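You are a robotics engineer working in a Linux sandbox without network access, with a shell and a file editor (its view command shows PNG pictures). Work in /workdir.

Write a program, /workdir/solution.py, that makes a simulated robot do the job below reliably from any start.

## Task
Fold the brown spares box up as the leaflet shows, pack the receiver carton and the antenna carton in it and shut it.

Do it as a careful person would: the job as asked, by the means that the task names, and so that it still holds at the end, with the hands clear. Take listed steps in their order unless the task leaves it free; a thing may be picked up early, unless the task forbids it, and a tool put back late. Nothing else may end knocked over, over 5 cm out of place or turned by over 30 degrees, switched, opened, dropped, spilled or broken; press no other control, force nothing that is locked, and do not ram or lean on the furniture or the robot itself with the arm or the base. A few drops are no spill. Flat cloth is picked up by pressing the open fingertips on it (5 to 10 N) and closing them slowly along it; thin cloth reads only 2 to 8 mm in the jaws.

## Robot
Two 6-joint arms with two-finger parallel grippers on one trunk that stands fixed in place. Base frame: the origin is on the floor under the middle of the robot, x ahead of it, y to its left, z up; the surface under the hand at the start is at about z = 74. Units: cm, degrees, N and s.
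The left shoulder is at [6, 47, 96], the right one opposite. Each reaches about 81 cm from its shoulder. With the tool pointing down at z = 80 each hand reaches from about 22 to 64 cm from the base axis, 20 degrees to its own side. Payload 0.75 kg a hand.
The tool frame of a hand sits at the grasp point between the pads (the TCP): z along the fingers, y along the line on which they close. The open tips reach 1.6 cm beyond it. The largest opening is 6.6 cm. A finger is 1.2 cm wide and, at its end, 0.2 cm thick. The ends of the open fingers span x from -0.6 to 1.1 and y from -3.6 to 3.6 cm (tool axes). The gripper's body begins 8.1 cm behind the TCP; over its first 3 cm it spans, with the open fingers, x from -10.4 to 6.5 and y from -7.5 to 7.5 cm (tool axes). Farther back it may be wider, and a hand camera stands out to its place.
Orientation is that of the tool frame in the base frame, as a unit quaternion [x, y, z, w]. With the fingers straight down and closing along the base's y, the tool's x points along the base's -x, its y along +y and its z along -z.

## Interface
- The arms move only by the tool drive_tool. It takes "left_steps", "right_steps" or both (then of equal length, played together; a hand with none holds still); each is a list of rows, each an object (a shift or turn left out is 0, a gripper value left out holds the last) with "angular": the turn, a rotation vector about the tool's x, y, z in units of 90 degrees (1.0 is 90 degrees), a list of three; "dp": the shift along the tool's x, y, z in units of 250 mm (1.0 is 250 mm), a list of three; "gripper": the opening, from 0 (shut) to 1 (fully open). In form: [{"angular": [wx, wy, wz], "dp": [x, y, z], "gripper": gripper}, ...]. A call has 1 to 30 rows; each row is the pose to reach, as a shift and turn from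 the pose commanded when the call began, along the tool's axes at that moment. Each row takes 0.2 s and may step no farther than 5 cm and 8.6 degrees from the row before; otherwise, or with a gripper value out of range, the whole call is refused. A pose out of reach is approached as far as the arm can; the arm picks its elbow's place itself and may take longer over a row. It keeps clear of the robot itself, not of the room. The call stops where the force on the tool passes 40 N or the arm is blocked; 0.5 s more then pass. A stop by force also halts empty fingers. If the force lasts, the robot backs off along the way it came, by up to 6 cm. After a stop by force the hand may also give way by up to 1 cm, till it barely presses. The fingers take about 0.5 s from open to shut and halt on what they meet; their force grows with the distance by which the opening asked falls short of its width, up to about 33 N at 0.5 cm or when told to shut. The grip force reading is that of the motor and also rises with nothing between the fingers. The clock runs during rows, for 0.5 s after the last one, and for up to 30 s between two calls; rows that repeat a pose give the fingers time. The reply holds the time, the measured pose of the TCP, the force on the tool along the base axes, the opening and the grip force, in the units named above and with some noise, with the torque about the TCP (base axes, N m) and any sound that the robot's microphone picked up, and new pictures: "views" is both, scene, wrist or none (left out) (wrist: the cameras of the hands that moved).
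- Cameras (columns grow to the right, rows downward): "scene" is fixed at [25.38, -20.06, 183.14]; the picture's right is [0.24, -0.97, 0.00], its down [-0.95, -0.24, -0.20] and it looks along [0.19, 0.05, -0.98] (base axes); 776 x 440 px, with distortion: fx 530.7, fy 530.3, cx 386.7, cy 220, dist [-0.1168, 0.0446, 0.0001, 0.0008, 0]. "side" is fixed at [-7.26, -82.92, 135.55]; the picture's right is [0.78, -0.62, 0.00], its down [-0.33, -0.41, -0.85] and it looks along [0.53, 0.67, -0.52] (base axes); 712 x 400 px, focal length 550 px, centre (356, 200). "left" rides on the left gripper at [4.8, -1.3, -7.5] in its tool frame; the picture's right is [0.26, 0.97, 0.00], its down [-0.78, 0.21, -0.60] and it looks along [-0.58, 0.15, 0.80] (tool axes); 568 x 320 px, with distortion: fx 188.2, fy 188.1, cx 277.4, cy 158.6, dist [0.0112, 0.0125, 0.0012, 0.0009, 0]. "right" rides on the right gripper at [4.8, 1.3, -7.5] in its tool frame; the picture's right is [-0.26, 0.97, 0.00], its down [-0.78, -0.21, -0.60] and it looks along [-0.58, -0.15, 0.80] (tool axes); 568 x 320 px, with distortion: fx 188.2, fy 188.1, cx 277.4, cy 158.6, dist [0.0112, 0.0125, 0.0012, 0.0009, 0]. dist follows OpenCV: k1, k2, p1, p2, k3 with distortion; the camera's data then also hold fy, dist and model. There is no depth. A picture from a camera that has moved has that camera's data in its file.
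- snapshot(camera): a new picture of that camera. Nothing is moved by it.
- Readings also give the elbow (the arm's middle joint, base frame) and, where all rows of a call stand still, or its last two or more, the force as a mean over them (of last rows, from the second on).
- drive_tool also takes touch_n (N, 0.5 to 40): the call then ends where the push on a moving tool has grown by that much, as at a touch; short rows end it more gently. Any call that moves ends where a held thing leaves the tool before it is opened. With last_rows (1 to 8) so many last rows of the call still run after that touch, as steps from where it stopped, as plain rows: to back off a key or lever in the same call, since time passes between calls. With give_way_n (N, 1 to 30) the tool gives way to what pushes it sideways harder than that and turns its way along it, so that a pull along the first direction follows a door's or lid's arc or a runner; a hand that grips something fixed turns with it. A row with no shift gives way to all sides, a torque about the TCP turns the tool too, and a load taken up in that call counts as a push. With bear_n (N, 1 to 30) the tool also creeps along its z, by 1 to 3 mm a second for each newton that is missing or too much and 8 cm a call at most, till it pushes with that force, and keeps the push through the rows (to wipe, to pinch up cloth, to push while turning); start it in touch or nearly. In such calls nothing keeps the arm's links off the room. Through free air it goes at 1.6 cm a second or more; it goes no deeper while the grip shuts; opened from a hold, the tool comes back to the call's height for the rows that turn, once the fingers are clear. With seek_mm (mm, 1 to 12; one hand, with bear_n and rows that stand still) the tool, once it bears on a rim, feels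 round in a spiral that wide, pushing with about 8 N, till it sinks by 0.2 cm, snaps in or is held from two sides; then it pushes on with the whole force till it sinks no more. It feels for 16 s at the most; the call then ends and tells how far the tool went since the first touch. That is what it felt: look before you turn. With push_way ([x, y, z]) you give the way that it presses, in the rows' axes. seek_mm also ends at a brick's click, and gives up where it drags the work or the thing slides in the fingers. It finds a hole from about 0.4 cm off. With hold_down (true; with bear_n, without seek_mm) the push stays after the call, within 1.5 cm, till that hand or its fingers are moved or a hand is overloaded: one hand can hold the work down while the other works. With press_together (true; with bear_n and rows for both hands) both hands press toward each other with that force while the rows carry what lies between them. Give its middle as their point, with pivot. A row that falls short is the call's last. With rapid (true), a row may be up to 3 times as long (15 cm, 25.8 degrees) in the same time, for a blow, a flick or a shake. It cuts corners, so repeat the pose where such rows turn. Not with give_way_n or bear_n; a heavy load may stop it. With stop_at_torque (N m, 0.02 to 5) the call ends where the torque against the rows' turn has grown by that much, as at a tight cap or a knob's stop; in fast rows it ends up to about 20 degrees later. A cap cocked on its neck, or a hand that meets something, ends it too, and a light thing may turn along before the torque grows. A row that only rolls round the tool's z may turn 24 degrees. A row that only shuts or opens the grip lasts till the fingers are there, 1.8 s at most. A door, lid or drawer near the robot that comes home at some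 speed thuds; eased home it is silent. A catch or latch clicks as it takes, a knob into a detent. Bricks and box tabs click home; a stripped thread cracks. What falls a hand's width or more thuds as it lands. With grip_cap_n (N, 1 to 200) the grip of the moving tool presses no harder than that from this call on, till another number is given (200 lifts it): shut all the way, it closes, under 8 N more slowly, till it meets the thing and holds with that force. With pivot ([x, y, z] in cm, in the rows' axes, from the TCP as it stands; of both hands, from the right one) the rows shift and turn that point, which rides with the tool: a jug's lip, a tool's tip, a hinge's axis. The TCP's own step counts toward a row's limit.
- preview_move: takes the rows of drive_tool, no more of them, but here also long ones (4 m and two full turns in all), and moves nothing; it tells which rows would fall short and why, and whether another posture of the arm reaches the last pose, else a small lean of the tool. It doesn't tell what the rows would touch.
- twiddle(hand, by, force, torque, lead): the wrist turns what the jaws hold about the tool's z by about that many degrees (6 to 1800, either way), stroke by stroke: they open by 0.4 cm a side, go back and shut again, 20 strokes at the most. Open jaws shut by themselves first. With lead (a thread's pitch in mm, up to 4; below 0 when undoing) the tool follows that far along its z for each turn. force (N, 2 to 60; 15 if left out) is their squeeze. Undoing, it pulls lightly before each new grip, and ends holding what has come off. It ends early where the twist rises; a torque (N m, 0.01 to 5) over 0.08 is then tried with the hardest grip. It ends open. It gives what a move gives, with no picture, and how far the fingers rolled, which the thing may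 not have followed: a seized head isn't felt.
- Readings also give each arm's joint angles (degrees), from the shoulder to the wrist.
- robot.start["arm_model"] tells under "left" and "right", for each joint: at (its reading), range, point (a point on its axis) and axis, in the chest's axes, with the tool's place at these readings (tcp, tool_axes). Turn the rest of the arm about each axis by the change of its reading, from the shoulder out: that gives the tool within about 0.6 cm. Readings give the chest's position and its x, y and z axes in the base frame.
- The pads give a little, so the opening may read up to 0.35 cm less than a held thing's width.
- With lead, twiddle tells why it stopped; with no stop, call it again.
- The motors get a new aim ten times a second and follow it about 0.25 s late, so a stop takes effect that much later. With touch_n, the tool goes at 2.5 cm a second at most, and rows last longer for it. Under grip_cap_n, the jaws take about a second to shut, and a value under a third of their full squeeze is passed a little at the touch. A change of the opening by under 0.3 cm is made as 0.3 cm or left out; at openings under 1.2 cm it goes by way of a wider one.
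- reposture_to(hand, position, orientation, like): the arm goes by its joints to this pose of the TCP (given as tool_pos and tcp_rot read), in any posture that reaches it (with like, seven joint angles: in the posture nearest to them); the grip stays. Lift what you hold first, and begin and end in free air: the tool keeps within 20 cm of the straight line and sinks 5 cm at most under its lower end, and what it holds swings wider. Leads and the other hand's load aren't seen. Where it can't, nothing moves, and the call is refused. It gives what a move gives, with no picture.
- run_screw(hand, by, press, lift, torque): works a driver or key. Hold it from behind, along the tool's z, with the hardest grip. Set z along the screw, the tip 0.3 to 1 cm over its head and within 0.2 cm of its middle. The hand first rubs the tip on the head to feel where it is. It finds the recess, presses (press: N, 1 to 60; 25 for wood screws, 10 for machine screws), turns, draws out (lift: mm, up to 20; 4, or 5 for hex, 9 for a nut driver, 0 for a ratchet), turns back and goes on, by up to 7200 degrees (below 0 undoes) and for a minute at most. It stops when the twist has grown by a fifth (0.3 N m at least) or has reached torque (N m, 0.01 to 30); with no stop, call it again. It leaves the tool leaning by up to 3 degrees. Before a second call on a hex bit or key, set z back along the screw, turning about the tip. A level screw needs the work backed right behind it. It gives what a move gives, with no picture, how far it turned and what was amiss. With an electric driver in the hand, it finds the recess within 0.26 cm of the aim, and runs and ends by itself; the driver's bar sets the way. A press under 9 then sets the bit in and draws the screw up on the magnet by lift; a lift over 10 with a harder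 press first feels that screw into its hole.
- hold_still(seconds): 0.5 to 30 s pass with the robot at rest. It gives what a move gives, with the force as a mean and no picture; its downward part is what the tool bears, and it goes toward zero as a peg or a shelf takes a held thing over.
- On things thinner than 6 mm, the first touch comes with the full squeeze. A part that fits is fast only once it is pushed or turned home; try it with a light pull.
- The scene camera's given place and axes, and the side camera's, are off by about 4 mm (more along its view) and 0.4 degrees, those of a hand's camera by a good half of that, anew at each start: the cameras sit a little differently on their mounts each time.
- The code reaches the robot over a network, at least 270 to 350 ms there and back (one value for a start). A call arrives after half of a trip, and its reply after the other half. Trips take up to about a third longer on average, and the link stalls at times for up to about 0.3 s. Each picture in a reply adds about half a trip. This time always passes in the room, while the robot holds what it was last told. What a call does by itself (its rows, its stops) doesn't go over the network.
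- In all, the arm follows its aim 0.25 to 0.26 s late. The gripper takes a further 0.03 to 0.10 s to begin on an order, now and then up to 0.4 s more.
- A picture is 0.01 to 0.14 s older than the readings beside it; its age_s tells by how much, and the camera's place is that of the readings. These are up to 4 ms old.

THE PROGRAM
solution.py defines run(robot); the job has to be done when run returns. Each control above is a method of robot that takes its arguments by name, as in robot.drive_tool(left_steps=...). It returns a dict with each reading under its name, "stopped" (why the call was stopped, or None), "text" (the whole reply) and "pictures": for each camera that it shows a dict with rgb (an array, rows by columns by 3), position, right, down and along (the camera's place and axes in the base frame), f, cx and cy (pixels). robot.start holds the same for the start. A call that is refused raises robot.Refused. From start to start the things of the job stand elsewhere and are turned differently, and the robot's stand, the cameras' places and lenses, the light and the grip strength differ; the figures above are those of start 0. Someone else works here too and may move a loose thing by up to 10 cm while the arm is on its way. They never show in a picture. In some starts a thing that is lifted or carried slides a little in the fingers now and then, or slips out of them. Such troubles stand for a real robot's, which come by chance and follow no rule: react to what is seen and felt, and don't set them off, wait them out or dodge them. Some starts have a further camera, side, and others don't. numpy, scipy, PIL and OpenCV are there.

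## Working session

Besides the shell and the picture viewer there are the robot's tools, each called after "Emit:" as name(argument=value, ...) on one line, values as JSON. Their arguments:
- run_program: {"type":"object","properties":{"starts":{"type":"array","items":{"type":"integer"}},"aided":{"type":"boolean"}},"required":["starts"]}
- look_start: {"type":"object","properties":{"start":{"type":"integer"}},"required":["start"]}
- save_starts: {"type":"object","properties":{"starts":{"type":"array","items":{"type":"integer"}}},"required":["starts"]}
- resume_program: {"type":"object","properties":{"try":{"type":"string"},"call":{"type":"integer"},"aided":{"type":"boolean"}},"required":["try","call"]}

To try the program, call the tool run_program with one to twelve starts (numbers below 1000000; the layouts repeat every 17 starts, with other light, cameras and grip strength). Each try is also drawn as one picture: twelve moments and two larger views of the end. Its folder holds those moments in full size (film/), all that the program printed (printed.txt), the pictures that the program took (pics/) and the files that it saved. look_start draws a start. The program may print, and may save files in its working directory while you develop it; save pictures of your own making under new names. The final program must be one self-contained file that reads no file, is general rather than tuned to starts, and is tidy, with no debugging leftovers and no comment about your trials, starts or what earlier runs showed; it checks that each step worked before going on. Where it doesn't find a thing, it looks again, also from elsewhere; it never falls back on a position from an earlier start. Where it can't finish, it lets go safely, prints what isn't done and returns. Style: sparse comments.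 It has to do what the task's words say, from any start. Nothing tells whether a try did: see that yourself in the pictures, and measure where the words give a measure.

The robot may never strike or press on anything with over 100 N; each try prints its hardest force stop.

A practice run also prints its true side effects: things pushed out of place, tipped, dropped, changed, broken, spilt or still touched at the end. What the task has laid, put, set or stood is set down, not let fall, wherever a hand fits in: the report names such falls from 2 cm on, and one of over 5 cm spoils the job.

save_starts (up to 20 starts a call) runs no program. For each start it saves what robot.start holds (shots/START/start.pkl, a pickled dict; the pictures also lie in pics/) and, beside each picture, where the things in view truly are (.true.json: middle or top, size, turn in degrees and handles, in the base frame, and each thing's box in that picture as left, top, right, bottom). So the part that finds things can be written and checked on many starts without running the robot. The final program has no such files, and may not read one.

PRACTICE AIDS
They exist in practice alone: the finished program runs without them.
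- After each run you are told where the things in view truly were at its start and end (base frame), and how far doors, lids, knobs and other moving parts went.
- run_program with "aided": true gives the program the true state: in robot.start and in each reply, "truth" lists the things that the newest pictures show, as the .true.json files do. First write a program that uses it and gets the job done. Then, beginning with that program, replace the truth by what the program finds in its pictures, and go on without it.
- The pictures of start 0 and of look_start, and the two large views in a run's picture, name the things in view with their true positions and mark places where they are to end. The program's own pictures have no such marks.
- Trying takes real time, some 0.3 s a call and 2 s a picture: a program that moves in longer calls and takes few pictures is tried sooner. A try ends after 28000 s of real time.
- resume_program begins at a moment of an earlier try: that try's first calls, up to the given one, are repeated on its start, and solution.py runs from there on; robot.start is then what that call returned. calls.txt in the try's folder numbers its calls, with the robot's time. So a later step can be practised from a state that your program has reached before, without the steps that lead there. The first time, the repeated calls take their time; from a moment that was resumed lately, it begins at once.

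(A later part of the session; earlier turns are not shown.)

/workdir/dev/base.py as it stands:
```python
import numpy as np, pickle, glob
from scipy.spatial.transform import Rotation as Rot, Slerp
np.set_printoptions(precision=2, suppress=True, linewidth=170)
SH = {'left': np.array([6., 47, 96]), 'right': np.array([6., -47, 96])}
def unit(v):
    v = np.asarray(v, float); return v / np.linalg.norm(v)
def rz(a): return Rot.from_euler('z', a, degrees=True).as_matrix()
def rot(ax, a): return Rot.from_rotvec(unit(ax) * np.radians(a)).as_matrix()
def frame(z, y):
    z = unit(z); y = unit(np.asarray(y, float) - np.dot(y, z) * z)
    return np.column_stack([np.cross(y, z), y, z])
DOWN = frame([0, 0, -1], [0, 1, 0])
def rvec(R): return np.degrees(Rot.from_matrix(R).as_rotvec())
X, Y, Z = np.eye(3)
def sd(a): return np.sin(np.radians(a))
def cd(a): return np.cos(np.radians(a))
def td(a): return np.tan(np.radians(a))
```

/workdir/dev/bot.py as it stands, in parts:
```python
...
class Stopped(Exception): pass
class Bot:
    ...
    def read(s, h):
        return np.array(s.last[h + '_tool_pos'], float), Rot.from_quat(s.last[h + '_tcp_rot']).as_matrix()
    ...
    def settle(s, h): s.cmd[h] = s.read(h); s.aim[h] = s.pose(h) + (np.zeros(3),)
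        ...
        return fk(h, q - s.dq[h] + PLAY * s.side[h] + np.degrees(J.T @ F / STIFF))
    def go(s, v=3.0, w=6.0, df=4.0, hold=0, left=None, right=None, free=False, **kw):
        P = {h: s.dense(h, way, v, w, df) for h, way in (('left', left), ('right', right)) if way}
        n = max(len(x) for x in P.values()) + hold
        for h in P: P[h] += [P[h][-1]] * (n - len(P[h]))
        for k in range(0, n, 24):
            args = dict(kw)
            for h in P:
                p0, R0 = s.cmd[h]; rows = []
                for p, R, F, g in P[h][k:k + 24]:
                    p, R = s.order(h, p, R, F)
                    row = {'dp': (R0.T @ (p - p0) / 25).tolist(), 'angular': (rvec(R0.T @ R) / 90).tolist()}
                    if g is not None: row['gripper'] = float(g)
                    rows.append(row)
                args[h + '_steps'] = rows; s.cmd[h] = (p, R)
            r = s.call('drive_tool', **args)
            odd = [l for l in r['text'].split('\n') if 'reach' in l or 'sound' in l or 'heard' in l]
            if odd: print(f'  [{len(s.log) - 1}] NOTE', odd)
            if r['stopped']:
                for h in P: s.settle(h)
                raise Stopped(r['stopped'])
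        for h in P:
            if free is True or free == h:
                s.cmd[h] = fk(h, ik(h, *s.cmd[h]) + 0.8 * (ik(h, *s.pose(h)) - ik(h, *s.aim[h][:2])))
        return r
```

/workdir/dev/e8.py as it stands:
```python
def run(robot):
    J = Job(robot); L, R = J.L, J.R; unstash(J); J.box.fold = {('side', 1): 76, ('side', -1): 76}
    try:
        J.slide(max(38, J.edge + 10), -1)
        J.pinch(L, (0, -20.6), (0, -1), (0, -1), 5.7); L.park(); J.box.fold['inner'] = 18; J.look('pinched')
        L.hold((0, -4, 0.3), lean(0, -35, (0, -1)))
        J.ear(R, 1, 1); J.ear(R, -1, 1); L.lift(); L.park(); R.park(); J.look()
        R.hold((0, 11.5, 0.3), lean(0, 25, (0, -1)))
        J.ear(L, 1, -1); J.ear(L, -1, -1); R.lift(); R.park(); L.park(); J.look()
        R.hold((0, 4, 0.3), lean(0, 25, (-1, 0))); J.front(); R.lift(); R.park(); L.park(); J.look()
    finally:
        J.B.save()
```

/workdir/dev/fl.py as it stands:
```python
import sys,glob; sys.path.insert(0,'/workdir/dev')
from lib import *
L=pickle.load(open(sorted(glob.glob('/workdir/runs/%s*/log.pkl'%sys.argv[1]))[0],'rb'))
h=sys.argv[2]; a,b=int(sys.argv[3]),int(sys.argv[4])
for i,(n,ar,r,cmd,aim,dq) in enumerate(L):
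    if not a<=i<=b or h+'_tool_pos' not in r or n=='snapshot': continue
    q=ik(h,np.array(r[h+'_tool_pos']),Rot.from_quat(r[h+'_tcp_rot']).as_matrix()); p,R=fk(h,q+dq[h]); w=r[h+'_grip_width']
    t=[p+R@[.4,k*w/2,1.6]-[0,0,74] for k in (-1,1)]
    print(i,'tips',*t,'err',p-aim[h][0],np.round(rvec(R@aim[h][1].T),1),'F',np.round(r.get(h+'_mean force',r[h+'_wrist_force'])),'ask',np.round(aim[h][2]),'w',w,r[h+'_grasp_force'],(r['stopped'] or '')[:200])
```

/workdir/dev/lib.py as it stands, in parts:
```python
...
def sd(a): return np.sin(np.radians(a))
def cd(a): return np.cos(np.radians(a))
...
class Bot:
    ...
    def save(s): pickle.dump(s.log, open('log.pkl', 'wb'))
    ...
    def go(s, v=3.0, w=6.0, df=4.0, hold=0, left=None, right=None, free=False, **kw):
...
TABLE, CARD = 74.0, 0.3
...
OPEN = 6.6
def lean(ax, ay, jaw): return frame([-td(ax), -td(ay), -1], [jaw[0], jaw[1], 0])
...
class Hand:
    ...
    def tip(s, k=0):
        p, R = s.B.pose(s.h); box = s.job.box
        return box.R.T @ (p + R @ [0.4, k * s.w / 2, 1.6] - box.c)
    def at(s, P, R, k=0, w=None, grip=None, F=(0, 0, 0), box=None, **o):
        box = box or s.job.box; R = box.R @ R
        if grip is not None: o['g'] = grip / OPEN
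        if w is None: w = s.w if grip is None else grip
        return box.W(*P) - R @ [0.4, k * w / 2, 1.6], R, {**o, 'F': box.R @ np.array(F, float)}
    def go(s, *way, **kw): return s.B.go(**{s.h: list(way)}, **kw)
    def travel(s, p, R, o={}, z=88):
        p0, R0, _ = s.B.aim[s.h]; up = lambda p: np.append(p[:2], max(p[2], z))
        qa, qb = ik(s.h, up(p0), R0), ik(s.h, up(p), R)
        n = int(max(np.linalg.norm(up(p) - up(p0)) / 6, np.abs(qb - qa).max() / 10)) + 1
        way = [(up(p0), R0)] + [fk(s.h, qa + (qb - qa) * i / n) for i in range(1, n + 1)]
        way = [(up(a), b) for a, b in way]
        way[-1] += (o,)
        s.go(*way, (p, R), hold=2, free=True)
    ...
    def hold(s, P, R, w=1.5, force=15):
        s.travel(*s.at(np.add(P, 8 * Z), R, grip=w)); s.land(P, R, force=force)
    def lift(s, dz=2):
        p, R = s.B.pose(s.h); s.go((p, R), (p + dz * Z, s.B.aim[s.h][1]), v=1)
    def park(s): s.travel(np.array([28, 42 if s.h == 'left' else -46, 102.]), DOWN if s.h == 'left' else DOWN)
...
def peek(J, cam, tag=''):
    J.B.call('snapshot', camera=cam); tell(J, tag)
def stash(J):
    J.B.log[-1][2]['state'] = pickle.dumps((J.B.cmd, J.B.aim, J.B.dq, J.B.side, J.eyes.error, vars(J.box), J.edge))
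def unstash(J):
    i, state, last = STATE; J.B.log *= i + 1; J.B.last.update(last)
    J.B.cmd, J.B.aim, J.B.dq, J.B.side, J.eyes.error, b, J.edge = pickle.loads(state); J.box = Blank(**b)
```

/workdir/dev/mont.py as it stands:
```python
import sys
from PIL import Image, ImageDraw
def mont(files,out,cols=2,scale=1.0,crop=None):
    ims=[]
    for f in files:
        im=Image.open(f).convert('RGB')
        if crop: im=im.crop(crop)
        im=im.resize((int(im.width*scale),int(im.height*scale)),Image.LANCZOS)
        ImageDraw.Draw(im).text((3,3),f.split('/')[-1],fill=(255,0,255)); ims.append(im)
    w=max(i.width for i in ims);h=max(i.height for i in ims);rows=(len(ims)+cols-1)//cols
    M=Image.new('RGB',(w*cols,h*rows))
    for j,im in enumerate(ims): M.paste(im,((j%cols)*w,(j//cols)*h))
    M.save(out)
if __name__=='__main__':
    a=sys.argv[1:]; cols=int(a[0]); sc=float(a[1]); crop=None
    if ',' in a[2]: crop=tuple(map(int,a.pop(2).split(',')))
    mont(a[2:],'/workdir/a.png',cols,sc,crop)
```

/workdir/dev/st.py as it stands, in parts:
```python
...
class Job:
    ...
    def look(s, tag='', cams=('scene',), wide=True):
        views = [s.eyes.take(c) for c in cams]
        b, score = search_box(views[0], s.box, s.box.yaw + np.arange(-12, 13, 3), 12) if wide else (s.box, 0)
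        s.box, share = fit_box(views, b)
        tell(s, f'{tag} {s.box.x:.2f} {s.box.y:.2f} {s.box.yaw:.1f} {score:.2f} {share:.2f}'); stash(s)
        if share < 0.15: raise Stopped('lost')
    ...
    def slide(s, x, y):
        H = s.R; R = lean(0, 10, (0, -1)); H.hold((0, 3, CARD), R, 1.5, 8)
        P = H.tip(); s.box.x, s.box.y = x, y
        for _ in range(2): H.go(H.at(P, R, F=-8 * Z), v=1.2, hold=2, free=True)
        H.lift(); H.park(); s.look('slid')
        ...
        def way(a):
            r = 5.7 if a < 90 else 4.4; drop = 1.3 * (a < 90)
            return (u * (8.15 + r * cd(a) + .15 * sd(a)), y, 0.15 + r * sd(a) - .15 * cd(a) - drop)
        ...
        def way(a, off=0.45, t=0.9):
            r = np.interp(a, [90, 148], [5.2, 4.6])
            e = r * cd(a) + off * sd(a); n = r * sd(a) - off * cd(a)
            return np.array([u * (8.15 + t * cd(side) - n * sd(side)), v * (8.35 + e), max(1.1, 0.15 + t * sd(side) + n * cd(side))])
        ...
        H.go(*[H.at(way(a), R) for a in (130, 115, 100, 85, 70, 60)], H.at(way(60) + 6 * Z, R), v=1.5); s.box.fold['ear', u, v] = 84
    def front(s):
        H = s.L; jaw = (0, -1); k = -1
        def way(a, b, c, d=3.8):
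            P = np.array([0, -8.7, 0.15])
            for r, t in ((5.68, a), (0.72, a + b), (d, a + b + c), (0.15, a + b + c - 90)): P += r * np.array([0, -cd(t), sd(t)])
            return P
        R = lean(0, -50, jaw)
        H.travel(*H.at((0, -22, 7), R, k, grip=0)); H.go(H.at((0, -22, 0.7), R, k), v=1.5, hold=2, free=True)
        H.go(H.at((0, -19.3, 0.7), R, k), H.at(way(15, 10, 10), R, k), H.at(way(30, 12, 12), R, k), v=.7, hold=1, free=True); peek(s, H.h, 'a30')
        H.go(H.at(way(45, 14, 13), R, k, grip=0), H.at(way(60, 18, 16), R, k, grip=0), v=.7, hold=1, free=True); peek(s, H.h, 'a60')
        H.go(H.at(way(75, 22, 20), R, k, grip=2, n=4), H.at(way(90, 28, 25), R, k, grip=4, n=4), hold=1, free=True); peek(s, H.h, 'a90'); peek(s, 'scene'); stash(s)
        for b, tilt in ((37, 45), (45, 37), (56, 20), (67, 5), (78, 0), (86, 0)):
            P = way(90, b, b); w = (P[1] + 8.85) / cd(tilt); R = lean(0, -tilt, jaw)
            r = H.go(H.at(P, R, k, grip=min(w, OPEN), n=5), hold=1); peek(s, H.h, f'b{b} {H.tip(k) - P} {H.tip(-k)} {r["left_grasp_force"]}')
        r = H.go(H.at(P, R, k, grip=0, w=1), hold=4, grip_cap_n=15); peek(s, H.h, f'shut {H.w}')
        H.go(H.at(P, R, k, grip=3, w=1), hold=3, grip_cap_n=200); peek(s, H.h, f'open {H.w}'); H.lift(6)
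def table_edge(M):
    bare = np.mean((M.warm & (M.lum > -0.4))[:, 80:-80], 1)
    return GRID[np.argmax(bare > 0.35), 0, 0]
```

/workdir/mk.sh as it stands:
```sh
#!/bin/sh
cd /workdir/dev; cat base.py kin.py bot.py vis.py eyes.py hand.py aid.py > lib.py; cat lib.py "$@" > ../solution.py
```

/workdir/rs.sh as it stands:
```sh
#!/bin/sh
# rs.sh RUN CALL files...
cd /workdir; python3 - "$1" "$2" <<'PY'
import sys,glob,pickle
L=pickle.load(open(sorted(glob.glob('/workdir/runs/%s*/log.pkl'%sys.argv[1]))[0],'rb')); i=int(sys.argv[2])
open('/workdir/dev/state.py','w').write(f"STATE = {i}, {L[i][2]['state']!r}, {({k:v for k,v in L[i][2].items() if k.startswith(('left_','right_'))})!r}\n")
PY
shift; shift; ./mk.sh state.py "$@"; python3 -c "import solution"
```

```bash
cd /workdir; python3 - <<'E'
s=open('dev/bot.py').read()
s=s.replace('''        for k in range(0, n, 24):
            args = dict(kw)
''','''        k = 0
        while k < n:
            args = dict(kw)
''').replace('''                for h in P: s.settle(h)
                raise Stopped(r['stopped'])
''','''                for h in P: s.settle(h)
                if carry or 'left the tool' not in r['stopped']: raise Stopped(r['stopped'])
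                k += int(re.search(r'row (\\d+)', r['stopped'] + ' row 24')[1]); print('  left the tool')
            else: k += 24
''').replace("free=False, **kw):","free=False, carry=False, **kw):")
open('dev/bot.py','w').write(s)
s=open('dev/base.py').read().replace("pickle, glob","pickle, glob, re");open('dev/base.py','w').write(s)
s=open('dev/e8.py').read().replace("        J.slide(max(38, J.edge + 10), -1)\n","");open('dev/e8.py','w').write(s)
E
./rs.sh 024 202 st.py e8.py
```

```text
(no output)
```

Emit:
resume_program(try="runs/024_start10", call=202, aided=true)

```text
start 10: the program crashed; ended at 730 s after 95 calls; force stops 1, the hardest at 41 N; side effects: spares box is still touched; spares box inner is still touched; picture: runs/025_start10/film.png
truly, at the start (base frame, cm): brown spares box middle [40.5, 1.8, 74.1], turned 164.0 degrees; receiver carton middle [33.3, 29.1, 74.8], turned -5.0 degrees; brown spares box inside top [40.5, 1.6, 74.3], turned 164.0 degrees; antenna carton middle [49.5, 30.0, 74.8], turned -103.0 degrees; brown spares box back wall middle [37.4, -9.3, 74.1], turned to -0.0 degrees (shut 90.0, open 0.0); brown spares box right back ear middle [26.9, -6.0, 74.1], turned to 0.0 degrees (shut 90.0, open 0.0); brown spares box right side middle [29.9, 4.8, 74.1], turned to -0.0 degrees (shut 90.0, open 0.0); brown spares box left back ear middle [48.0, -12.1, 74.1], turned to 0.0 degrees (shut 90.0, open 0.0); brown spares box left side middle [51.1, -1.3, 74.1], turned to -0.0 degrees (shut 90.0, open 0.0); brown spares box lid middle [34.3, -19.9, 74.1], turned to 0.0 degrees (shut 90.0, open 0.0); brown spares box right lid wing middle [24.7, -17.5, 74.1], turned to 0.0 degrees (shut 90.0, open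 0.0); brown spares box front wall middle [43.7, 12.8, 74.1], turned to -0.0 degrees (shut 90.0, open 0.0); brown spares box right front ear middle [33.1, 15.6, 74.1], turned to -0.0 degrees (shut 90.0, open 0.0); brown spares box wall top middle [44.6, 15.9, 74.1], turned to -0.0 degrees (shut 90.0, open 0.0); brown spares box left lid wing middle [43.8, -23.0, 74.1], turned to 0.0 degrees (shut 90.0, open 0.0); brown spares box left front ear middle [54.2, 9.5, 74.1], turned to -0.0 degrees (shut 90.0, open 0.0)
truly, at the end (base frame, cm): brown spares box middle [39.3, -2.2, 74.1], turned 176.0 degrees; receiver carton middle [33.3, 29.1, 74.8], turned -5.0 degrees; brown spares box inside top [39.3, -2.4, 74.3], turned 176.0 degrees; antenna carton middle [49.5, 30.0, 74.8], turned -103.0 degrees; brown spares box inner wall middle [39.6, 2.3, 80.6], turned to 55.1 degrees (shut 90.0, open 0.0); brown spares box wall top middle [39.8, 5.3, 80.1], turned to 20.6 degrees (shut 90.0, open 0.0); brown spares box front wall middle [39.9, 5.9, 77.0], turned to 100.0 degrees (shut 90.0, open 0.0); brown spares box back wall middle [38.6, -13.7, 74.2], turned to 0.2 degrees (shut 90.0, open 0.0); brown spares box left back ear middle [45.0, -11.5, 77.8], turned to 78.1 degrees (shut 90.0, open 0.0); brown spares box right back ear middle [32.4, -10.6, 77.8], turned to 79.6 degrees (shut 90.0, open 0.0); brown spares box left front ear middle [46.8, 3.6, 77.5], turned to 133.1 degrees (shut 90.0, open 0.0); brown spares box right front ear middle [32.7, 4.6, 77.5], turned to 133.3 degrees (shut 90.0, open 0.0); brown spares box left side middle [48.4, -2.8, 76.9], turned to 71.4 degrees (shut 90.0, open 0.0); brown spares box right side middle [30.3, -1.6, 76.9], turned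 to 71.6 degrees (shut 90.0, open 0.0); brown spares box lid middle [37.8, -24.7, 74.2], turned to -0.3 degrees (shut 90.0, open 0.0); brown spares box left lid wing middle [47.7, -25.7, 74.2], turned to 0.3 degrees (shut 90.0, open 0.0)
truly, parts that move: brown spares box back wall turns from 90 (shut) to 0 (open) degrees: -0 at the start, -0 to 0.2 on the way, 0.2 at the end; brown spares box right back ear turns from 90 (shut) to 0 (open) degrees: 0 at the start, -1.2 to 147.7 on the way, 79.6 at the end; brown spares box right side turns from 90 (shut) to 0 (open) degrees: -0 at the start, -0 to 87.8 on the way, 71.6 at the end; brown spares box left back ear turns from 90 (shut) to 0 (open) degrees: 0 at the start, 0 to 145.4 on the way, 78.1 at the end; brown spares box left side turns from 90 (shut) to 0 (open) degrees: -0 at the start, -0 to 79.7 on the way, 71.4 at the end; brown spares box lid turns from 90 (shut) to 0 (open) degrees: 0 at the start, -0.3 to 0.1 on the way, -0.3 at the end; brown spares box right lid wing turns from 90 (shut) to 0 (open) degrees: 0 at the start, 0 to 0.3 on the way, 0.3 at the end; brown spares box front wall turns from 90 (shut) to 0 (open) degrees: -0 at the start, -0.2 to 102.4 on the way, 100 at the end
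.05] | 39.1 -2.5 176.0  EFb=145 SF=76 SN=71 ENb=80 inn=14
[248]  39.00 -2.52 176.0 0.82 0.74 | 39.1 -2.5 176.0  inn=14 ENb=80
[258] ear [ 0.25  0.11 -0.03] | 39.2 -2.4 176.0  ENf=46 EFb=79 ENb=80 inn=14 SN=88 SF=76
[261] ear [ 0.03 -0.13 -0.14] | 39.2 -2.4 176.0  ENf=147 SN=74 EFb=79 ENb=80 inn=14 SF=76
[266] ear [ 0.06 -0.29 -0.4 ] | 39.0 -2.3 177.0  EFf=46 EFb=79 inn=14 ENb=80 ENf=79 SF=79
[269] ear [0.13 0.06 0.03] | 39.0 -2.3 177.0  EFf=148 SF=76 EFb=79 ENb=80 ENf=79 inn=14
[275]  38.87 -2.35 176.7 0.76 0.86 | 39.0 -2.3 177.0  inn=14 ENb=80 ENf=79
[285] a30 | 39.2 -2.1 176.0  inn=37 top=13 EFb=78 ENb=80 fro=16 SF=76 SN=74 EFf=81 ENf=79
[287] a60 | 39.2 -2.1 176.0  inn=29 top=8 EFb=78 ENb=80 fro=60 ENf=79 EFf=81 SF=76 SN=74
[289] a90 | 39.2 -2.1 176.0  inn=21 top=7 fro=102 ENb=80 EFb=78 EFf=136 ENf=139 SN=71 SF=69
[290]  | 39.2 -2.1 176.0  inn=20 top=7 fro=102 ENb=80 EFb=78 EFf=137 ENf=139 SN=70 SF=69
[292] b37 [-0.05  0.31  0.41] [-0.09 -8.61  3.68] 4.8 | 39.2 -2.1 176.0  top=14 inn=48 fro=98 EFf=115 ENf=115 ENb=80 EFb=78 SF=69 SN=69
[294] b45 [-0.13  0.12  0.87] [-0.2  -8.7   3.94] 1.1 | 39.3 -2.1 176.0  top=16 inn=52 fro=100 EFf=123 ENf=123 ENb=80 EFb=78 SF=70 SN=70
[296] b56 [-0.23  0.47  2.05] [-0.31 -8.33  5.34] 0.0 | 39.3 -2.1 176.0  top=20 inn=53 fro=100 EFb=78 EFf=129 ENb=80 ENf=131 SF=72 SN=70
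Traceback (most recent call last):
  File "solution.py", line 533, in run
    R.hold((0, 4, 0.3), lean(0, 25, (-1, 0))); J.front(); R.lift(); R.park(); L.park(); J.look()
                                               ~~~~~~~^^
  File "solution.py", line 519, in front
    r = H.go(H.at(P, R, k, grip=min(w, OPEN), n=5), hold=1); peek(s, H.h, f'b{b} {H.tip(k) - P} {H.tip(-k)} {r["left_grasp_force"]}')
  File "solution.py", line 373, in go
    def go(s, *way, **kw): return s.B.go(**{s.h: list(way)}, **kw)
                                  ~~~~~~^^^^^^^^^^^^^^^^^^^^^^^^^^
  File "solution.py", line 110, in go
    if carry or 'left the tool' not in r['stopped']: raise Stopped(r['stopped'])
                                                     ^^^^^^^^^^^^^^^^^^^^^^^^^^^
<run_path>.Stopped: stopped in row 6 (left hand): the force on the tool passed its limit at 41 N (the readings are from after the stop); the commanded pose is now the measured one
```

```bash
cd /workdir; ls runs/025_start10/pics | tail -14; python3 dev/mont.py 3 1.0 $(ls runs/025_start10/pics/*.png | tail -8) runs/025_start10/film/11*; python3 dev/fl.py 025 left 283 298
```

```text
337_left.json
337_left.png
339_left.json
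339_left.png
341_left.json
341_left.png
342_scene.json
342_scene.png
344_left.json
344_left.png
346_left.json
346_left.png
348_left.json
348_left.png
283 tips [40.48 19.47  0.81] [40.48 19.47  0.81] err [ 0.33 -0.14  0.11] [-0.1 -0.   0.2] F [-4.  2.  3.] ask [0. 0. 0.] w 0.0 21.9 
284 tips [40.07 14.61  6.08] [40.07 14.61  6.08] err [ 0.23  0.48 -0.37] [0.6 0.1 0.5] F [ 2.  1. -4.] ask [0. 0. 0.] w 0.0 22.3 
286 tips [39.46  9.37  9.53] [39.46  9.37  9.53] err [-0.08  0.17 -0.04] [ 0.2 -0.2 -0.2] F [-1.  3. -4.] ask [0. 0. 0.] w 0.0 21.9 
288 tips [39.13  2.62  9.85] [39.3   5.07  6.82] err [-0.05 -0.48  0.98] [-0.9 -0.2 -0.3] F [-7.  8. 10.] ask [0. 0. 0.] w 3.9 0.1 
291 tips [39.17  1.98  8.01] [39.46  6.24  3.68] err [ 0.05 -0.27  0.34] [-0.4 -0.5 -0.1] F [-5.  6. 11.] ask [0. 0. 0.] w 6.08 4.8 
293 tips [39.25  1.9   7.36] [39.57  6.32  3.94] err [ 0.15 -0.13  0.83] [-0.7 -0.5 -0.4] F [-8. 12. 17.] ask [0. 0. 0.] w 5.6 1.1 
295 tips [39.34  1.68  6.99] [39.66  5.94  5.34] err [ 0.22 -0.48  2.  ] [-1.2 -1.2 -0.6] F [-13.  18.  24.] ask [0. 0. 0.] w 4.58 0.0 
297 tips [39.4   1.31  6.93] [39.73  5.72  6.4 ] err [ 0.23 -1.09  3.25] [-2.1 -2.  -0.6] F [ 0. -2.  4.] ask [0. 0. 0.] w 4.45 0.2 stopped in row 6 (left hand): the force on the tool passed its limit at 41 N (the readings are from after the stop); the commanded pose is now the measured one
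```

View /workdir/a.png

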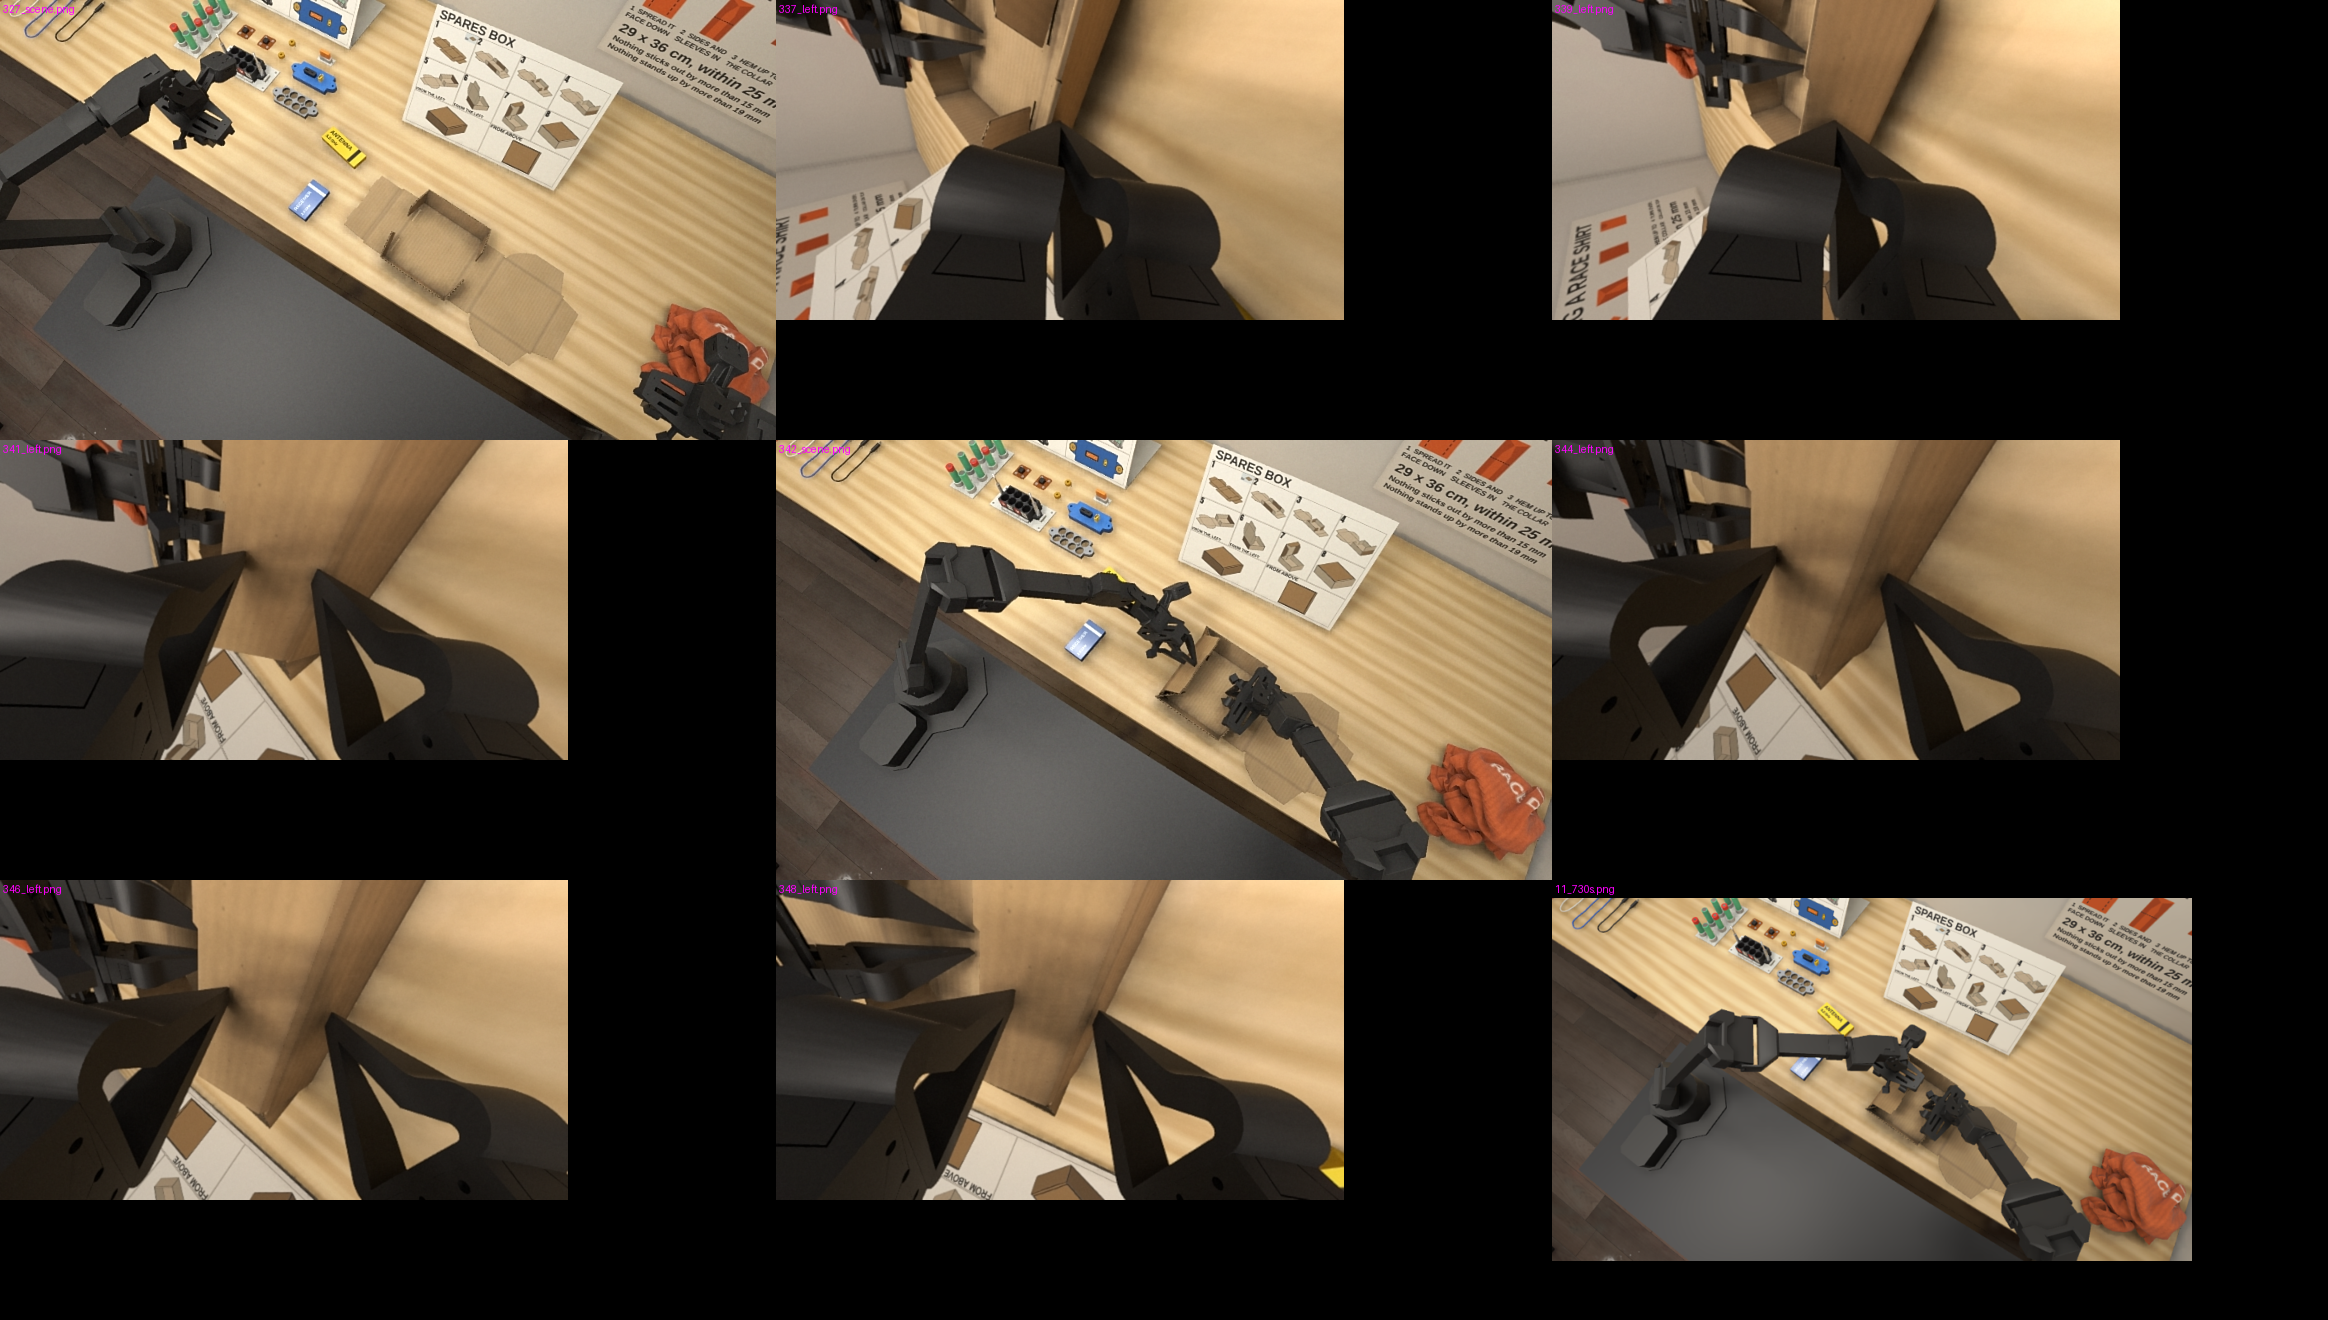

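```bash
cd /workdir
python3 - <<'E'
s=open('dev/st.py').read()
a=s.index("        H.go(H.at((0, -19.3, 0.7), R, k)"); b=s.index("def table_edge")
s=s[:a]+'''        H.go(H.at((0, -19.3, 0.7), R, k), H.at(way(15, 3, 22), R, k), H.at(way(30, 6, 25), R, k), v=.7, hold=1, free=True)
        R = lean(0, -42, jaw)
        H.go(H.at(way(45, 8, 27), R, k, grip=0), H.at(way(50, 8, 29), R, k, grip=OPEN, n=8), H.at(way(60, 10, 32), R, k, grip=OPEN), v=.7, hold=1, free=True); peek(s, H.h, 'a60')
        for a, b, c, tilt in ((70, 14, 42, 42), (76, 20, 55, 42), (78, 27, 72, 36), (81, 35, 90, 24), (84, 45, 105, 10), (87, 55, 115, 3)):
            P = way(a, b, c); w = ((P[1] + 8.7) * sd(a) + (P[2] - 0.15) * cd(a) + 0.3) / sd(a + tilt); R = lean(0, -tilt, jaw)
            r = H.go(H.at(P, R, k, grip=min(w, OPEN) if a > 76 else OPEN, n=6), hold=1); peek(s, H.h, f'{a} {H.tip(k) - P} {H.w} {r["left_grasp_force"]}')
        P = np.array([0, -8.34, 2.6]); R = lean(0, 0, jaw)
        r = H.go(H.at(P, R, grip=0), hold=4, grip_cap_n=12); peek(s, H.h, f'shut {H.w} {H.tip()}'); stash(s)
        r = H.go(H.at(P - 0.6 * Z, R, F=-8 * Z), v=.3, hold=4); peek(s, H.h, f'down {H.w} {H.tip()}')
        H.go(H.at(H.tip(), R, grip=3), hold=3, grip_cap_n=200); peek(s, H.h, f'open {H.w}'); H.lift(6)
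'''+s[b:]
open('dev/st.py','w').write(s)
open('dev/e8.py','w').write('''def run(robot):
    J = Job(robot); L, R = J.L, J.R; unstash(J)
    try:
        R.hold((0, 4, 0.3), lean(0, 25, (-1, 0))); J.front(); R.lift(); R.park(); L.park()
        J.box.fold.update({k: 90 for k in J.box.fold}, front=90, top=90); J.look()
    except Stopped as e: print('STOP', e)
    finally:
        J.B.save()
''')
E
./rs.sh 025 275 st.py e8.py
```

```text
(no output)
```

Emit:
resume_program(try="runs/025_start10", call=275, aided=true)

```text
start 10: the program ran to its end; ended at 732 s after 22 calls; force stops 1, the hardest at 40 N; side effects: spares box is still touched; spares box roll is still touched; spares box inner is still touched; picture: runs/026_start10/film.png
truly, at the start (base frame, cm): brown spares box middle [40.5, 1.8, 74.1], turned 164.0 degrees; receiver carton middle [33.3, 29.1, 74.8], turned -5.0 degrees; brown spares box inside top [40.5, 1.6, 74.3], turned 164.0 degrees; antenna carton middle [49.5, 30.0, 74.8], turned -103.0 degrees; brown spares box back wall middle [37.4, -9.3, 74.1], turned to -0.0 degrees (shut 90.0, open 0.0); brown spares box right back ear middle [26.9, -6.0, 74.1], turned to 0.0 degrees (shut 90.0, open 0.0); brown spares box right side middle [29.9, 4.8, 74.1], turned to -0.0 degrees (shut 90.0, open 0.0); brown spares box left back ear middle [48.0, -12.1, 74.1], turned to 0.0 degrees (shut 90.0, open 0.0); brown spares box left side middle [51.1, -1.3, 74.1], turned to -0.0 degrees (shut 90.0, open 0.0); brown spares box lid middle [34.3, -19.9, 74.1], turned to 0.0 degrees (shut 90.0, open 0.0); brown spares box right lid wing middle [24.7, -17.5, 74.1], turned to 0.0 degrees (shut 90.0, open 0.0); brown spares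 box front wall middle [43.7, 12.8, 74.1], turned to -0.0 degrees (shut 90.0, open 0.0); brown spares box right front ear middle [33.1, 15.6, 74.1], turned to -0.0 degrees (shut 90.0, open 0.0); brown spares box wall top middle [44.6, 15.9, 74.1], turned to -0.0 degrees (shut 90.0, open 0.0); brown spares box left lid wing middle [43.8, -23.0, 74.1], turned to 0.0 degrees (shut 90.0, open 0.0); brown spares box left front ear middle [54.2, 9.5, 74.1], turned to -0.0 degrees (shut 90.0, open 0.0)
truly, at the end (base frame, cm): brown spares box middle [39.5, -2.3, 74.1], turned 176.0 degrees; receiver carton middle [33.3, 29.1, 74.8], turned -5.0 degrees; brown spares box inside top [39.5, -2.5, 74.3], turned 176.0 degrees; antenna carton middle [49.5, 30.0, 74.8], turned -103.0 degrees; brown spares box wall top middle [40.1, 5.5, 80.1], turned to 30.9 degrees (shut 90.0, open 0.0); brown spares box inner wall middle [39.9, 2.6, 80.8], turned to 45.3 degrees (shut 90.0, open 0.0); brown spares box front wall middle [40.1, 6.0, 77.0], turned to 95.5 degrees (shut 90.0, open 0.0); brown spares box back wall middle [38.7, -13.8, 74.1], turned to 0.0 degrees (shut 90.0, open 0.0); brown spares box right back ear middle [32.8, -10.8, 77.6], turned to 77.6 degrees (shut 90.0, open 0.0); brown spares box left back ear middle [44.9, -11.7, 77.6], turned to 78.6 degrees (shut 90.0, open 0.0); brown spares box left front ear middle [46.4, 4.2, 77.6], turned to 117.3 degrees (shut 90.0, open 0.0); brown spares box right front ear middle [33.7, 5.1, 77.5], turned to 117.7 degrees (shut 90.0, open 0.0); brown spares box right side middle [30.7, -1.7, 76.9], turned to 75.9 degrees (shut 90.0, open 0.0); brown spares box left side middle [48.4, -3.0, 76.9], turned to 75.5 degrees (shut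 90.0, open 0.0); brown spares box lid middle [37.8, -24.8, 74.1], turned to -0.0 degrees (shut 90.0, open 0.0); brown spares box right lid wing middle [27.9, -24.4, 74.2], turned to 0.3 degrees (shut 90.0, open 0.0)
truly, parts that move: brown spares box back wall turns from 90 (shut) to 0 (open) degrees: -0 at the start, -0 to 0.2 on the way, 0 at the end; brown spares box right back ear turns from 90 (shut) to 0 (open) degrees: 0 at the start, -1.1 to 147.7 on the way, 77.6 at the end; brown spares box right side turns from 90 (shut) to 0 (open) degrees: -0 at the start, -0 to 87.8 on the way, 75.9 at the end; brown spares box left back ear turns from 90 (shut) to 0 (open) degrees: 0 at the start, 0 to 145.4 on the way, 78.6 at the end; brown spares box left side turns from 90 (shut) to 0 (open) degrees: -0 at the start, -0 to 79.7 on the way, 75.5 at the end; brown spares box lid turns from 90 (shut) to 0 (open) degrees: 0 at the start, -0.2 to 0.1 on the way, -0 at the end; brown spares box right lid wing turns from 90 (shut) to 0 (open) degrees: 0 at the start, 0 to 0.3 on the way, 0.3 at the end; brown spares box front wall turns from 90 (shut) to 0 (open) degrees: -0 at the start, -0.2 to 97 on the way, 95.5 at the end
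[286] a60 | 39.3 -2.0 176.0  inn=26 top=7 fro=68 ENb=79 EFb=79 ENf=82 EFf=82 SN=73 SF=75
[288] 70 [-0.    0.04  0.07] 6.54 0.1 | 39.3 -2.0 176.0  top=7 inn=26 fro=83 ENb=79 EFb=79 EFf=88 ENf=87 SN=73 SF=75
[290] 76 [-0.01  0.23  0.39] 6.58 0.4 | 39.3 -2.0 176.0  top=11 inn=32 fro=94 ENb=79 EFb=79 EFf=103 ENf=101 SN=73 SF=75
[292] 78 [-0.03  0.21  0.63] 4.78 0.5 | 39.3 -2.0 176.0  top=26 inn=40 fro=96 ENf=113 EFf=117 ENb=79 EFb=79 SN=74 SF=73
[294] 81 [-0.25  0.37  2.21] 4.03 0.1 | 39.4 -2.1 176.0  top=28 inn=44 fro=97 ENb=79 EFf=117 EFb=79 ENf=116 SN=75 SF=74
[296] 84 [-0.3   1.14  3.51] 2.82 0.0 | 39.5 -2.2 176.0  top=29 inn=47 fro=97 ENb=78 EFb=79 EFf=120 ENf=119 SN=76 SF=76
STOP stopped in row 4 (left hand): the force on the tool passed its limit at 40 N (the readings are from after the stop); the commanded pose is now the measured one
```

```bash
cd /workdir; python3 - <<'E'
s=open('dev/st.py').read()
s=s.replace("def way(a, b, c, d=3.8):","def way(a, b, c, d=4.9):")
s=s.replace("H.at(way(15, 3, 22), R, k), H.at(way(30, 6, 25), R, k)","H.at(way(15, 3, 20, 4.2), R, k), H.at(way(30, 4, 22, 4.6), R, k)")
s=s.replace("H.at(way(45, 8, 27), R, k, grip=0), H.at(way(50, 8, 29), R, k, grip=OPEN, n=8), H.at(way(60, 10, 32), R, k, grip=OPEN)","H.at(way(45, 5, 23), R, k, grip=0), H.at(way(50, 5, 24), R, k, grip=OPEN, n=8), H.at(way(60, 7, 27), R, k, grip=OPEN)")
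s=s.replace("for a, b, c, tilt in ((70, 14, 42, 42), (76, 20, 55, 42), (78, 27, 72, 36), (81, 35, 90, 24), (84, 45, 105, 10), (87, 55, 115, 3)):","for a, b, c, tilt in ((72, 12, 33, 42), (78, 19, 41, 42), (78, 28, 50, 42), (78, 37, 61, 36), (80, 46, 74, 22), (84, 57, 90, 8), (87, 70, 100, 2)):")
s=s.replace("P = way(a, b, c); w =","P = way(a, b, c, 4.9 if a < 84 else 4.2); w =")
open('dev/st.py','w').write(s)
E
./rs.sh 025 275 st.py e8.py
```

```text
(no output)
```

Emit:
resume_program(try="runs/025_start10", call=275, aided=true)

```text
start 10: the program ran to its end; ended at 733 s after 22 calls; force stops 1, the hardest at 40 N; side effects: spares box is still touched; spares box roll is still touched; spares box inner is still touched; spares box right back ear is still touched; spares box left back ear is still touched; picture: runs/027_start10/film.png
truly, at the start (base frame, cm): brown spares box middle [40.5, 1.8, 74.1], turned 164.0 degrees; receiver carton middle [33.3, 29.1, 74.8], turned -5.0 degrees; brown spares box inside top [40.5, 1.6, 74.3], turned 164.0 degrees; antenna carton middle [49.5, 30.0, 74.8], turned -103.0 degrees; brown spares box back wall middle [37.4, -9.3, 74.1], turned to -0.0 degrees (shut 90.0, open 0.0); brown spares box right back ear middle [26.9, -6.0, 74.1], turned to 0.0 degrees (shut 90.0, open 0.0); brown spares box right side middle [29.9, 4.8, 74.1], turned to -0.0 degrees (shut 90.0, open 0.0); brown spares box left back ear middle [48.0, -12.1, 74.1], turned to 0.0 degrees (shut 90.0, open 0.0); brown spares box left side middle [51.1, -1.3, 74.1], turned to -0.0 degrees (shut 90.0, open 0.0); brown spares box lid middle [34.3, -19.9, 74.1], turned to 0.0 degrees (shut 90.0, open 0.0); brown spares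 box right lid wing middle [24.7, -17.5, 74.1], turned to 0.0 degrees (shut 90.0, open 0.0); brown spares box front wall middle [43.7, 12.8, 74.1], turned to -0.0 degrees (shut 90.0, open 0.0); brown spares box right front ear middle [33.1, 15.6, 74.1], turned to -0.0 degrees (shut 90.0, open 0.0); brown spares box wall top middle [44.6, 15.9, 74.1], turned to -0.0 degrees (shut 90.0, open 0.0); brown spares box left lid wing middle [43.8, -23.0, 74.1], turned to 0.0 degrees (shut 90.0, open 0.0); brown spares box left front ear middle [54.2, 9.5, 74.1], turned to -0.0 degrees (shut 90.0, open 0.0)
truly, at the end (base frame, cm): brown spares box middle [39.5, -1.9, 74.2], turned 176.0 degrees; receiver carton middle [33.3, 29.1, 74.8], turned -5.0 degrees; brown spares box inside top [39.5, -2.1, 74.3], turned 176.0 degrees; antenna carton middle [49.5, 30.0, 74.8], turned -103.0 degrees; brown spares box inner wall middle [39.8, 3.3, 80.6], turned to 73.3 degrees (shut 90.0, open 0.0); brown spares box wall top middle [40.0, 6.2, 80.2], turned to 11.0 degrees (shut 90.0, open 0.0); brown spares box front wall middle [40.0, 6.5, 77.0], turned to 94.4 degrees (shut 90.0, open 0.0); brown spares box back wall middle [38.8, -13.4, 74.2], turned to 0.1 degrees (shut 90.0, open 0.0); brown spares box left front ear middle [46.1, 4.9, 77.6], turned to 111.3 degrees (shut 90.0, open 0.0); brown spares box right back ear middle [33.0, -10.4, 77.6], turned to 78.7 degrees (shut 90.0, open 0.0); brown spares box left back ear middle [44.9, -11.3, 77.6], turned to 77.2 degrees (shut 90.0, open 0.0); brown spares box right front ear middle [33.9, 5.7, 77.6], turned to 110.3 degrees (shut 90.0, open 0.0); brown spares box left side middle [48.3, -2.5, 76.9], turned to 76.8 degrees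 (shut 90.0, open 0.0); brown spares box right side middle [30.7, -1.4, 76.9], turned to 77.0 degrees (shut 90.0, open 0.0); brown spares box lid middle [38.1, -24.4, 74.2], turned to -0.0 degrees (shut 90.0, open 0.0); brown spares box left lid wing middle [47.9, -25.4, 74.2], turned to 0.3 degrees (shut 90.0, open 0.0)
truly, parts that move: brown spares box back wall turns from 90 (shut) to 0 (open) degrees: -0 at the start, -0 to 0.2 on the way, 0.1 at the end; brown spares box right back ear turns from 90 (shut) to 0 (open) degrees: 0 at the start, 0 to 79.7 on the way, 78.7 at the end; brown spares box right side turns from 90 (shut) to 0 (open) degrees: -0 at the start, -0 to 77 on the way, 77 at the end; brown spares box left back ear turns from 90 (shut) to 0 (open) degrees: 0 at the start, 0 to 78.8 on the way, 77.2 at the end; brown spares box left side turns from 90 (shut) to 0 (open) degrees: -0 at the start, -0 to 76.8 on the way, 76.8 at the end; brown spares box lid turns from 90 (shut) to 0 (open) degrees: 0 at the start, -0.1 to 0 on the way, -0 at the end; brown spares box right lid wing turns from 90 (shut) to 0 (open) degrees: 0 at the start, 0 to 0.3 on the way, 0.3 at the end; brown spares box front wall turns from 90 (shut) to 0 (open) degrees: -0 at the start, -0 to 95.5 on the way, 94.4 at the end
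[286] a60 | 39.3 -1.8 177.0  inn=22 top=5 EFb=78 ENb=80 fro=66 SF=75 EFf=82 SN=73 ENf=81
[288] 72 [ 0.05 -0.06 -0.  ] 6.59 0.0 | 39.3 -1.8 177.0  inn=24 top=6 fro=82 EFb=78 ENb=80 EFf=87 ENf=87 SF=75 SN=73
[290] 78 [-0.02 -0.19 -0.11] 5.38 0.1 | 39.3 -1.8 177.0  inn=28 top=9 fro=93 EFb=78 ENb=80 EFf=102 ENf=100 SF=75 SN=73
[292] 78 [-0.08  0.3   0.47] 6.3 0.5 | 39.3 -1.8 177.0  top=15 inn=40 fro=94 EFf=106 EFb=78 ENb=80 ENf=104 SF=75 SN=73
[294] 78 [-0.08  0.34  0.95] 6.3 0.9 | 39.3 -1.8 177.0  top=15 inn=57 fro=95 EFf=108 ENf=107 EFb=78 ENb=80 SF=75 SN=74
[296] 80 [-0.32  0.38  2.34] 5.15 0.1 | 39.4 -1.9 177.0  top=16 inn=63 fro=96 EFf=112 EFb=78 ENb=80 ENf=111 SF=76 SN=76
STOP stopped in row 7 (left hand): the force on the tool passed its limit at 40 N (the readings are from after the stop); the commanded pose is now the measured one
```

```bash
cd /workdir; python3 - <<'E'
s=open('dev/st.py').read()
a=s.index("    def front("); b=s.index("def table_edge")
s=s[:a]+'''    def front(s):
        H = s.L; jaw = (0, -1); k = -1
        def way(a, b, c, d=4.4):
            P = np.array([0, -8.7, 0.15])
            for r, t in ((5.68, a), (0.72, a + b), (d, a + b + c), (0.15, a + b + c - 90)): P += r * np.array([0, -cd(t), sd(t)])
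            return P
        R = lean(0, -50, jaw); s.R.hold((0, -11.2, CARD), lean(0, 25, (-1, 0)), 0, 12)
        H.travel(*H.at((0, -22, 7), R, k, grip=0)); H.go(H.at((0, -22, 0.7), R, k), v=1.5, hold=2, free=True)
        H.go(H.at((0, -19.3, 0.7), R, k), *[H.at(way(0, a / 3, a * 2 / 3), R, k) for a in (40, 60, 80, 100, 118)], v=.7, hold=3, free=True); peek(s, H.h, f'curl {H.tip(k) - way(0, 118 / 3, 118 * 2 / 3)}')
        H.go(*[H.at(way(0, a / 3, a * 2 / 3), R, k) for a in (100, 80, 60, 45)], v=1)
        s.R.lift(7); s.R.hold((0, 3, CARD), lean(0, 25, (-1, 0)), 0, 12); peek(s, H.h, 'held'); stash(s)
        R = lean(0, -42, jaw)
        H.go(H.at(way(10, 17, 43), R, k, grip=0), H.at(way(20, 17, 43), R, k, grip=0), H.at(way(25, 17, 43), R, k, grip=OPEN, n=8), H.at(way(40, 18, 45), R, k, grip=OPEN), v=.7, hold=1, free=True); peek(s, H.h, 'a40')
        for a, b, c, tilt in ((55, 21, 48, 42), (68, 25, 54, 42), (75, 30, 62, 42), (78, 37, 72, 32), (80, 46, 82, 20), (84, 57, 92, 8), (87, 70, 100, 2)):
            P = way(a, b, c, 4.4 if a < 84 else 4); w = ((P[1] + 8.7) * sd(a) + (P[2] - 0.15) * cd(a) + 0.3) / sd(a + tilt); R = lean(0, -tilt, jaw)
            r = H.go(H.at(P, R, k, grip=min(w, OPEN) if a > 74 else OPEN, n=6), hold=1); peek(s, H.h, f'{a} {H.tip(k) - P} {H.w} {r["left_grasp_force"]}')
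        P = np.array([0, -8.34, 2.4]); R = lean(0, 0, jaw)
        r = H.go(H.at(P, R, grip=0), hold=4, grip_cap_n=12); peek(s, H.h, f'shut {H.w} {H.tip()}'); stash(s)
        r = H.go(H.at(P - 0.6 * Z, R, F=-8 * Z), v=.3, hold=4); peek(s, H.h, f'down {H.w} {H.tip()}')
        H.go(H.at(H.tip(), R, grip=3), hold=3, grip_cap_n=200); peek(s, H.h, f'open {H.w}'); H.lift(6)
'''+s[b:]
open('dev/st.py','w').write(s)
s=open('dev/e8.py').read().replace("R.hold((0, 4, 0.3), lean(0, 25, (-1, 0))); ","");open('dev/e8.py','w').write(s)
E
./rs.sh 025 275 st.py e8.py
```

```text
(no output)
```

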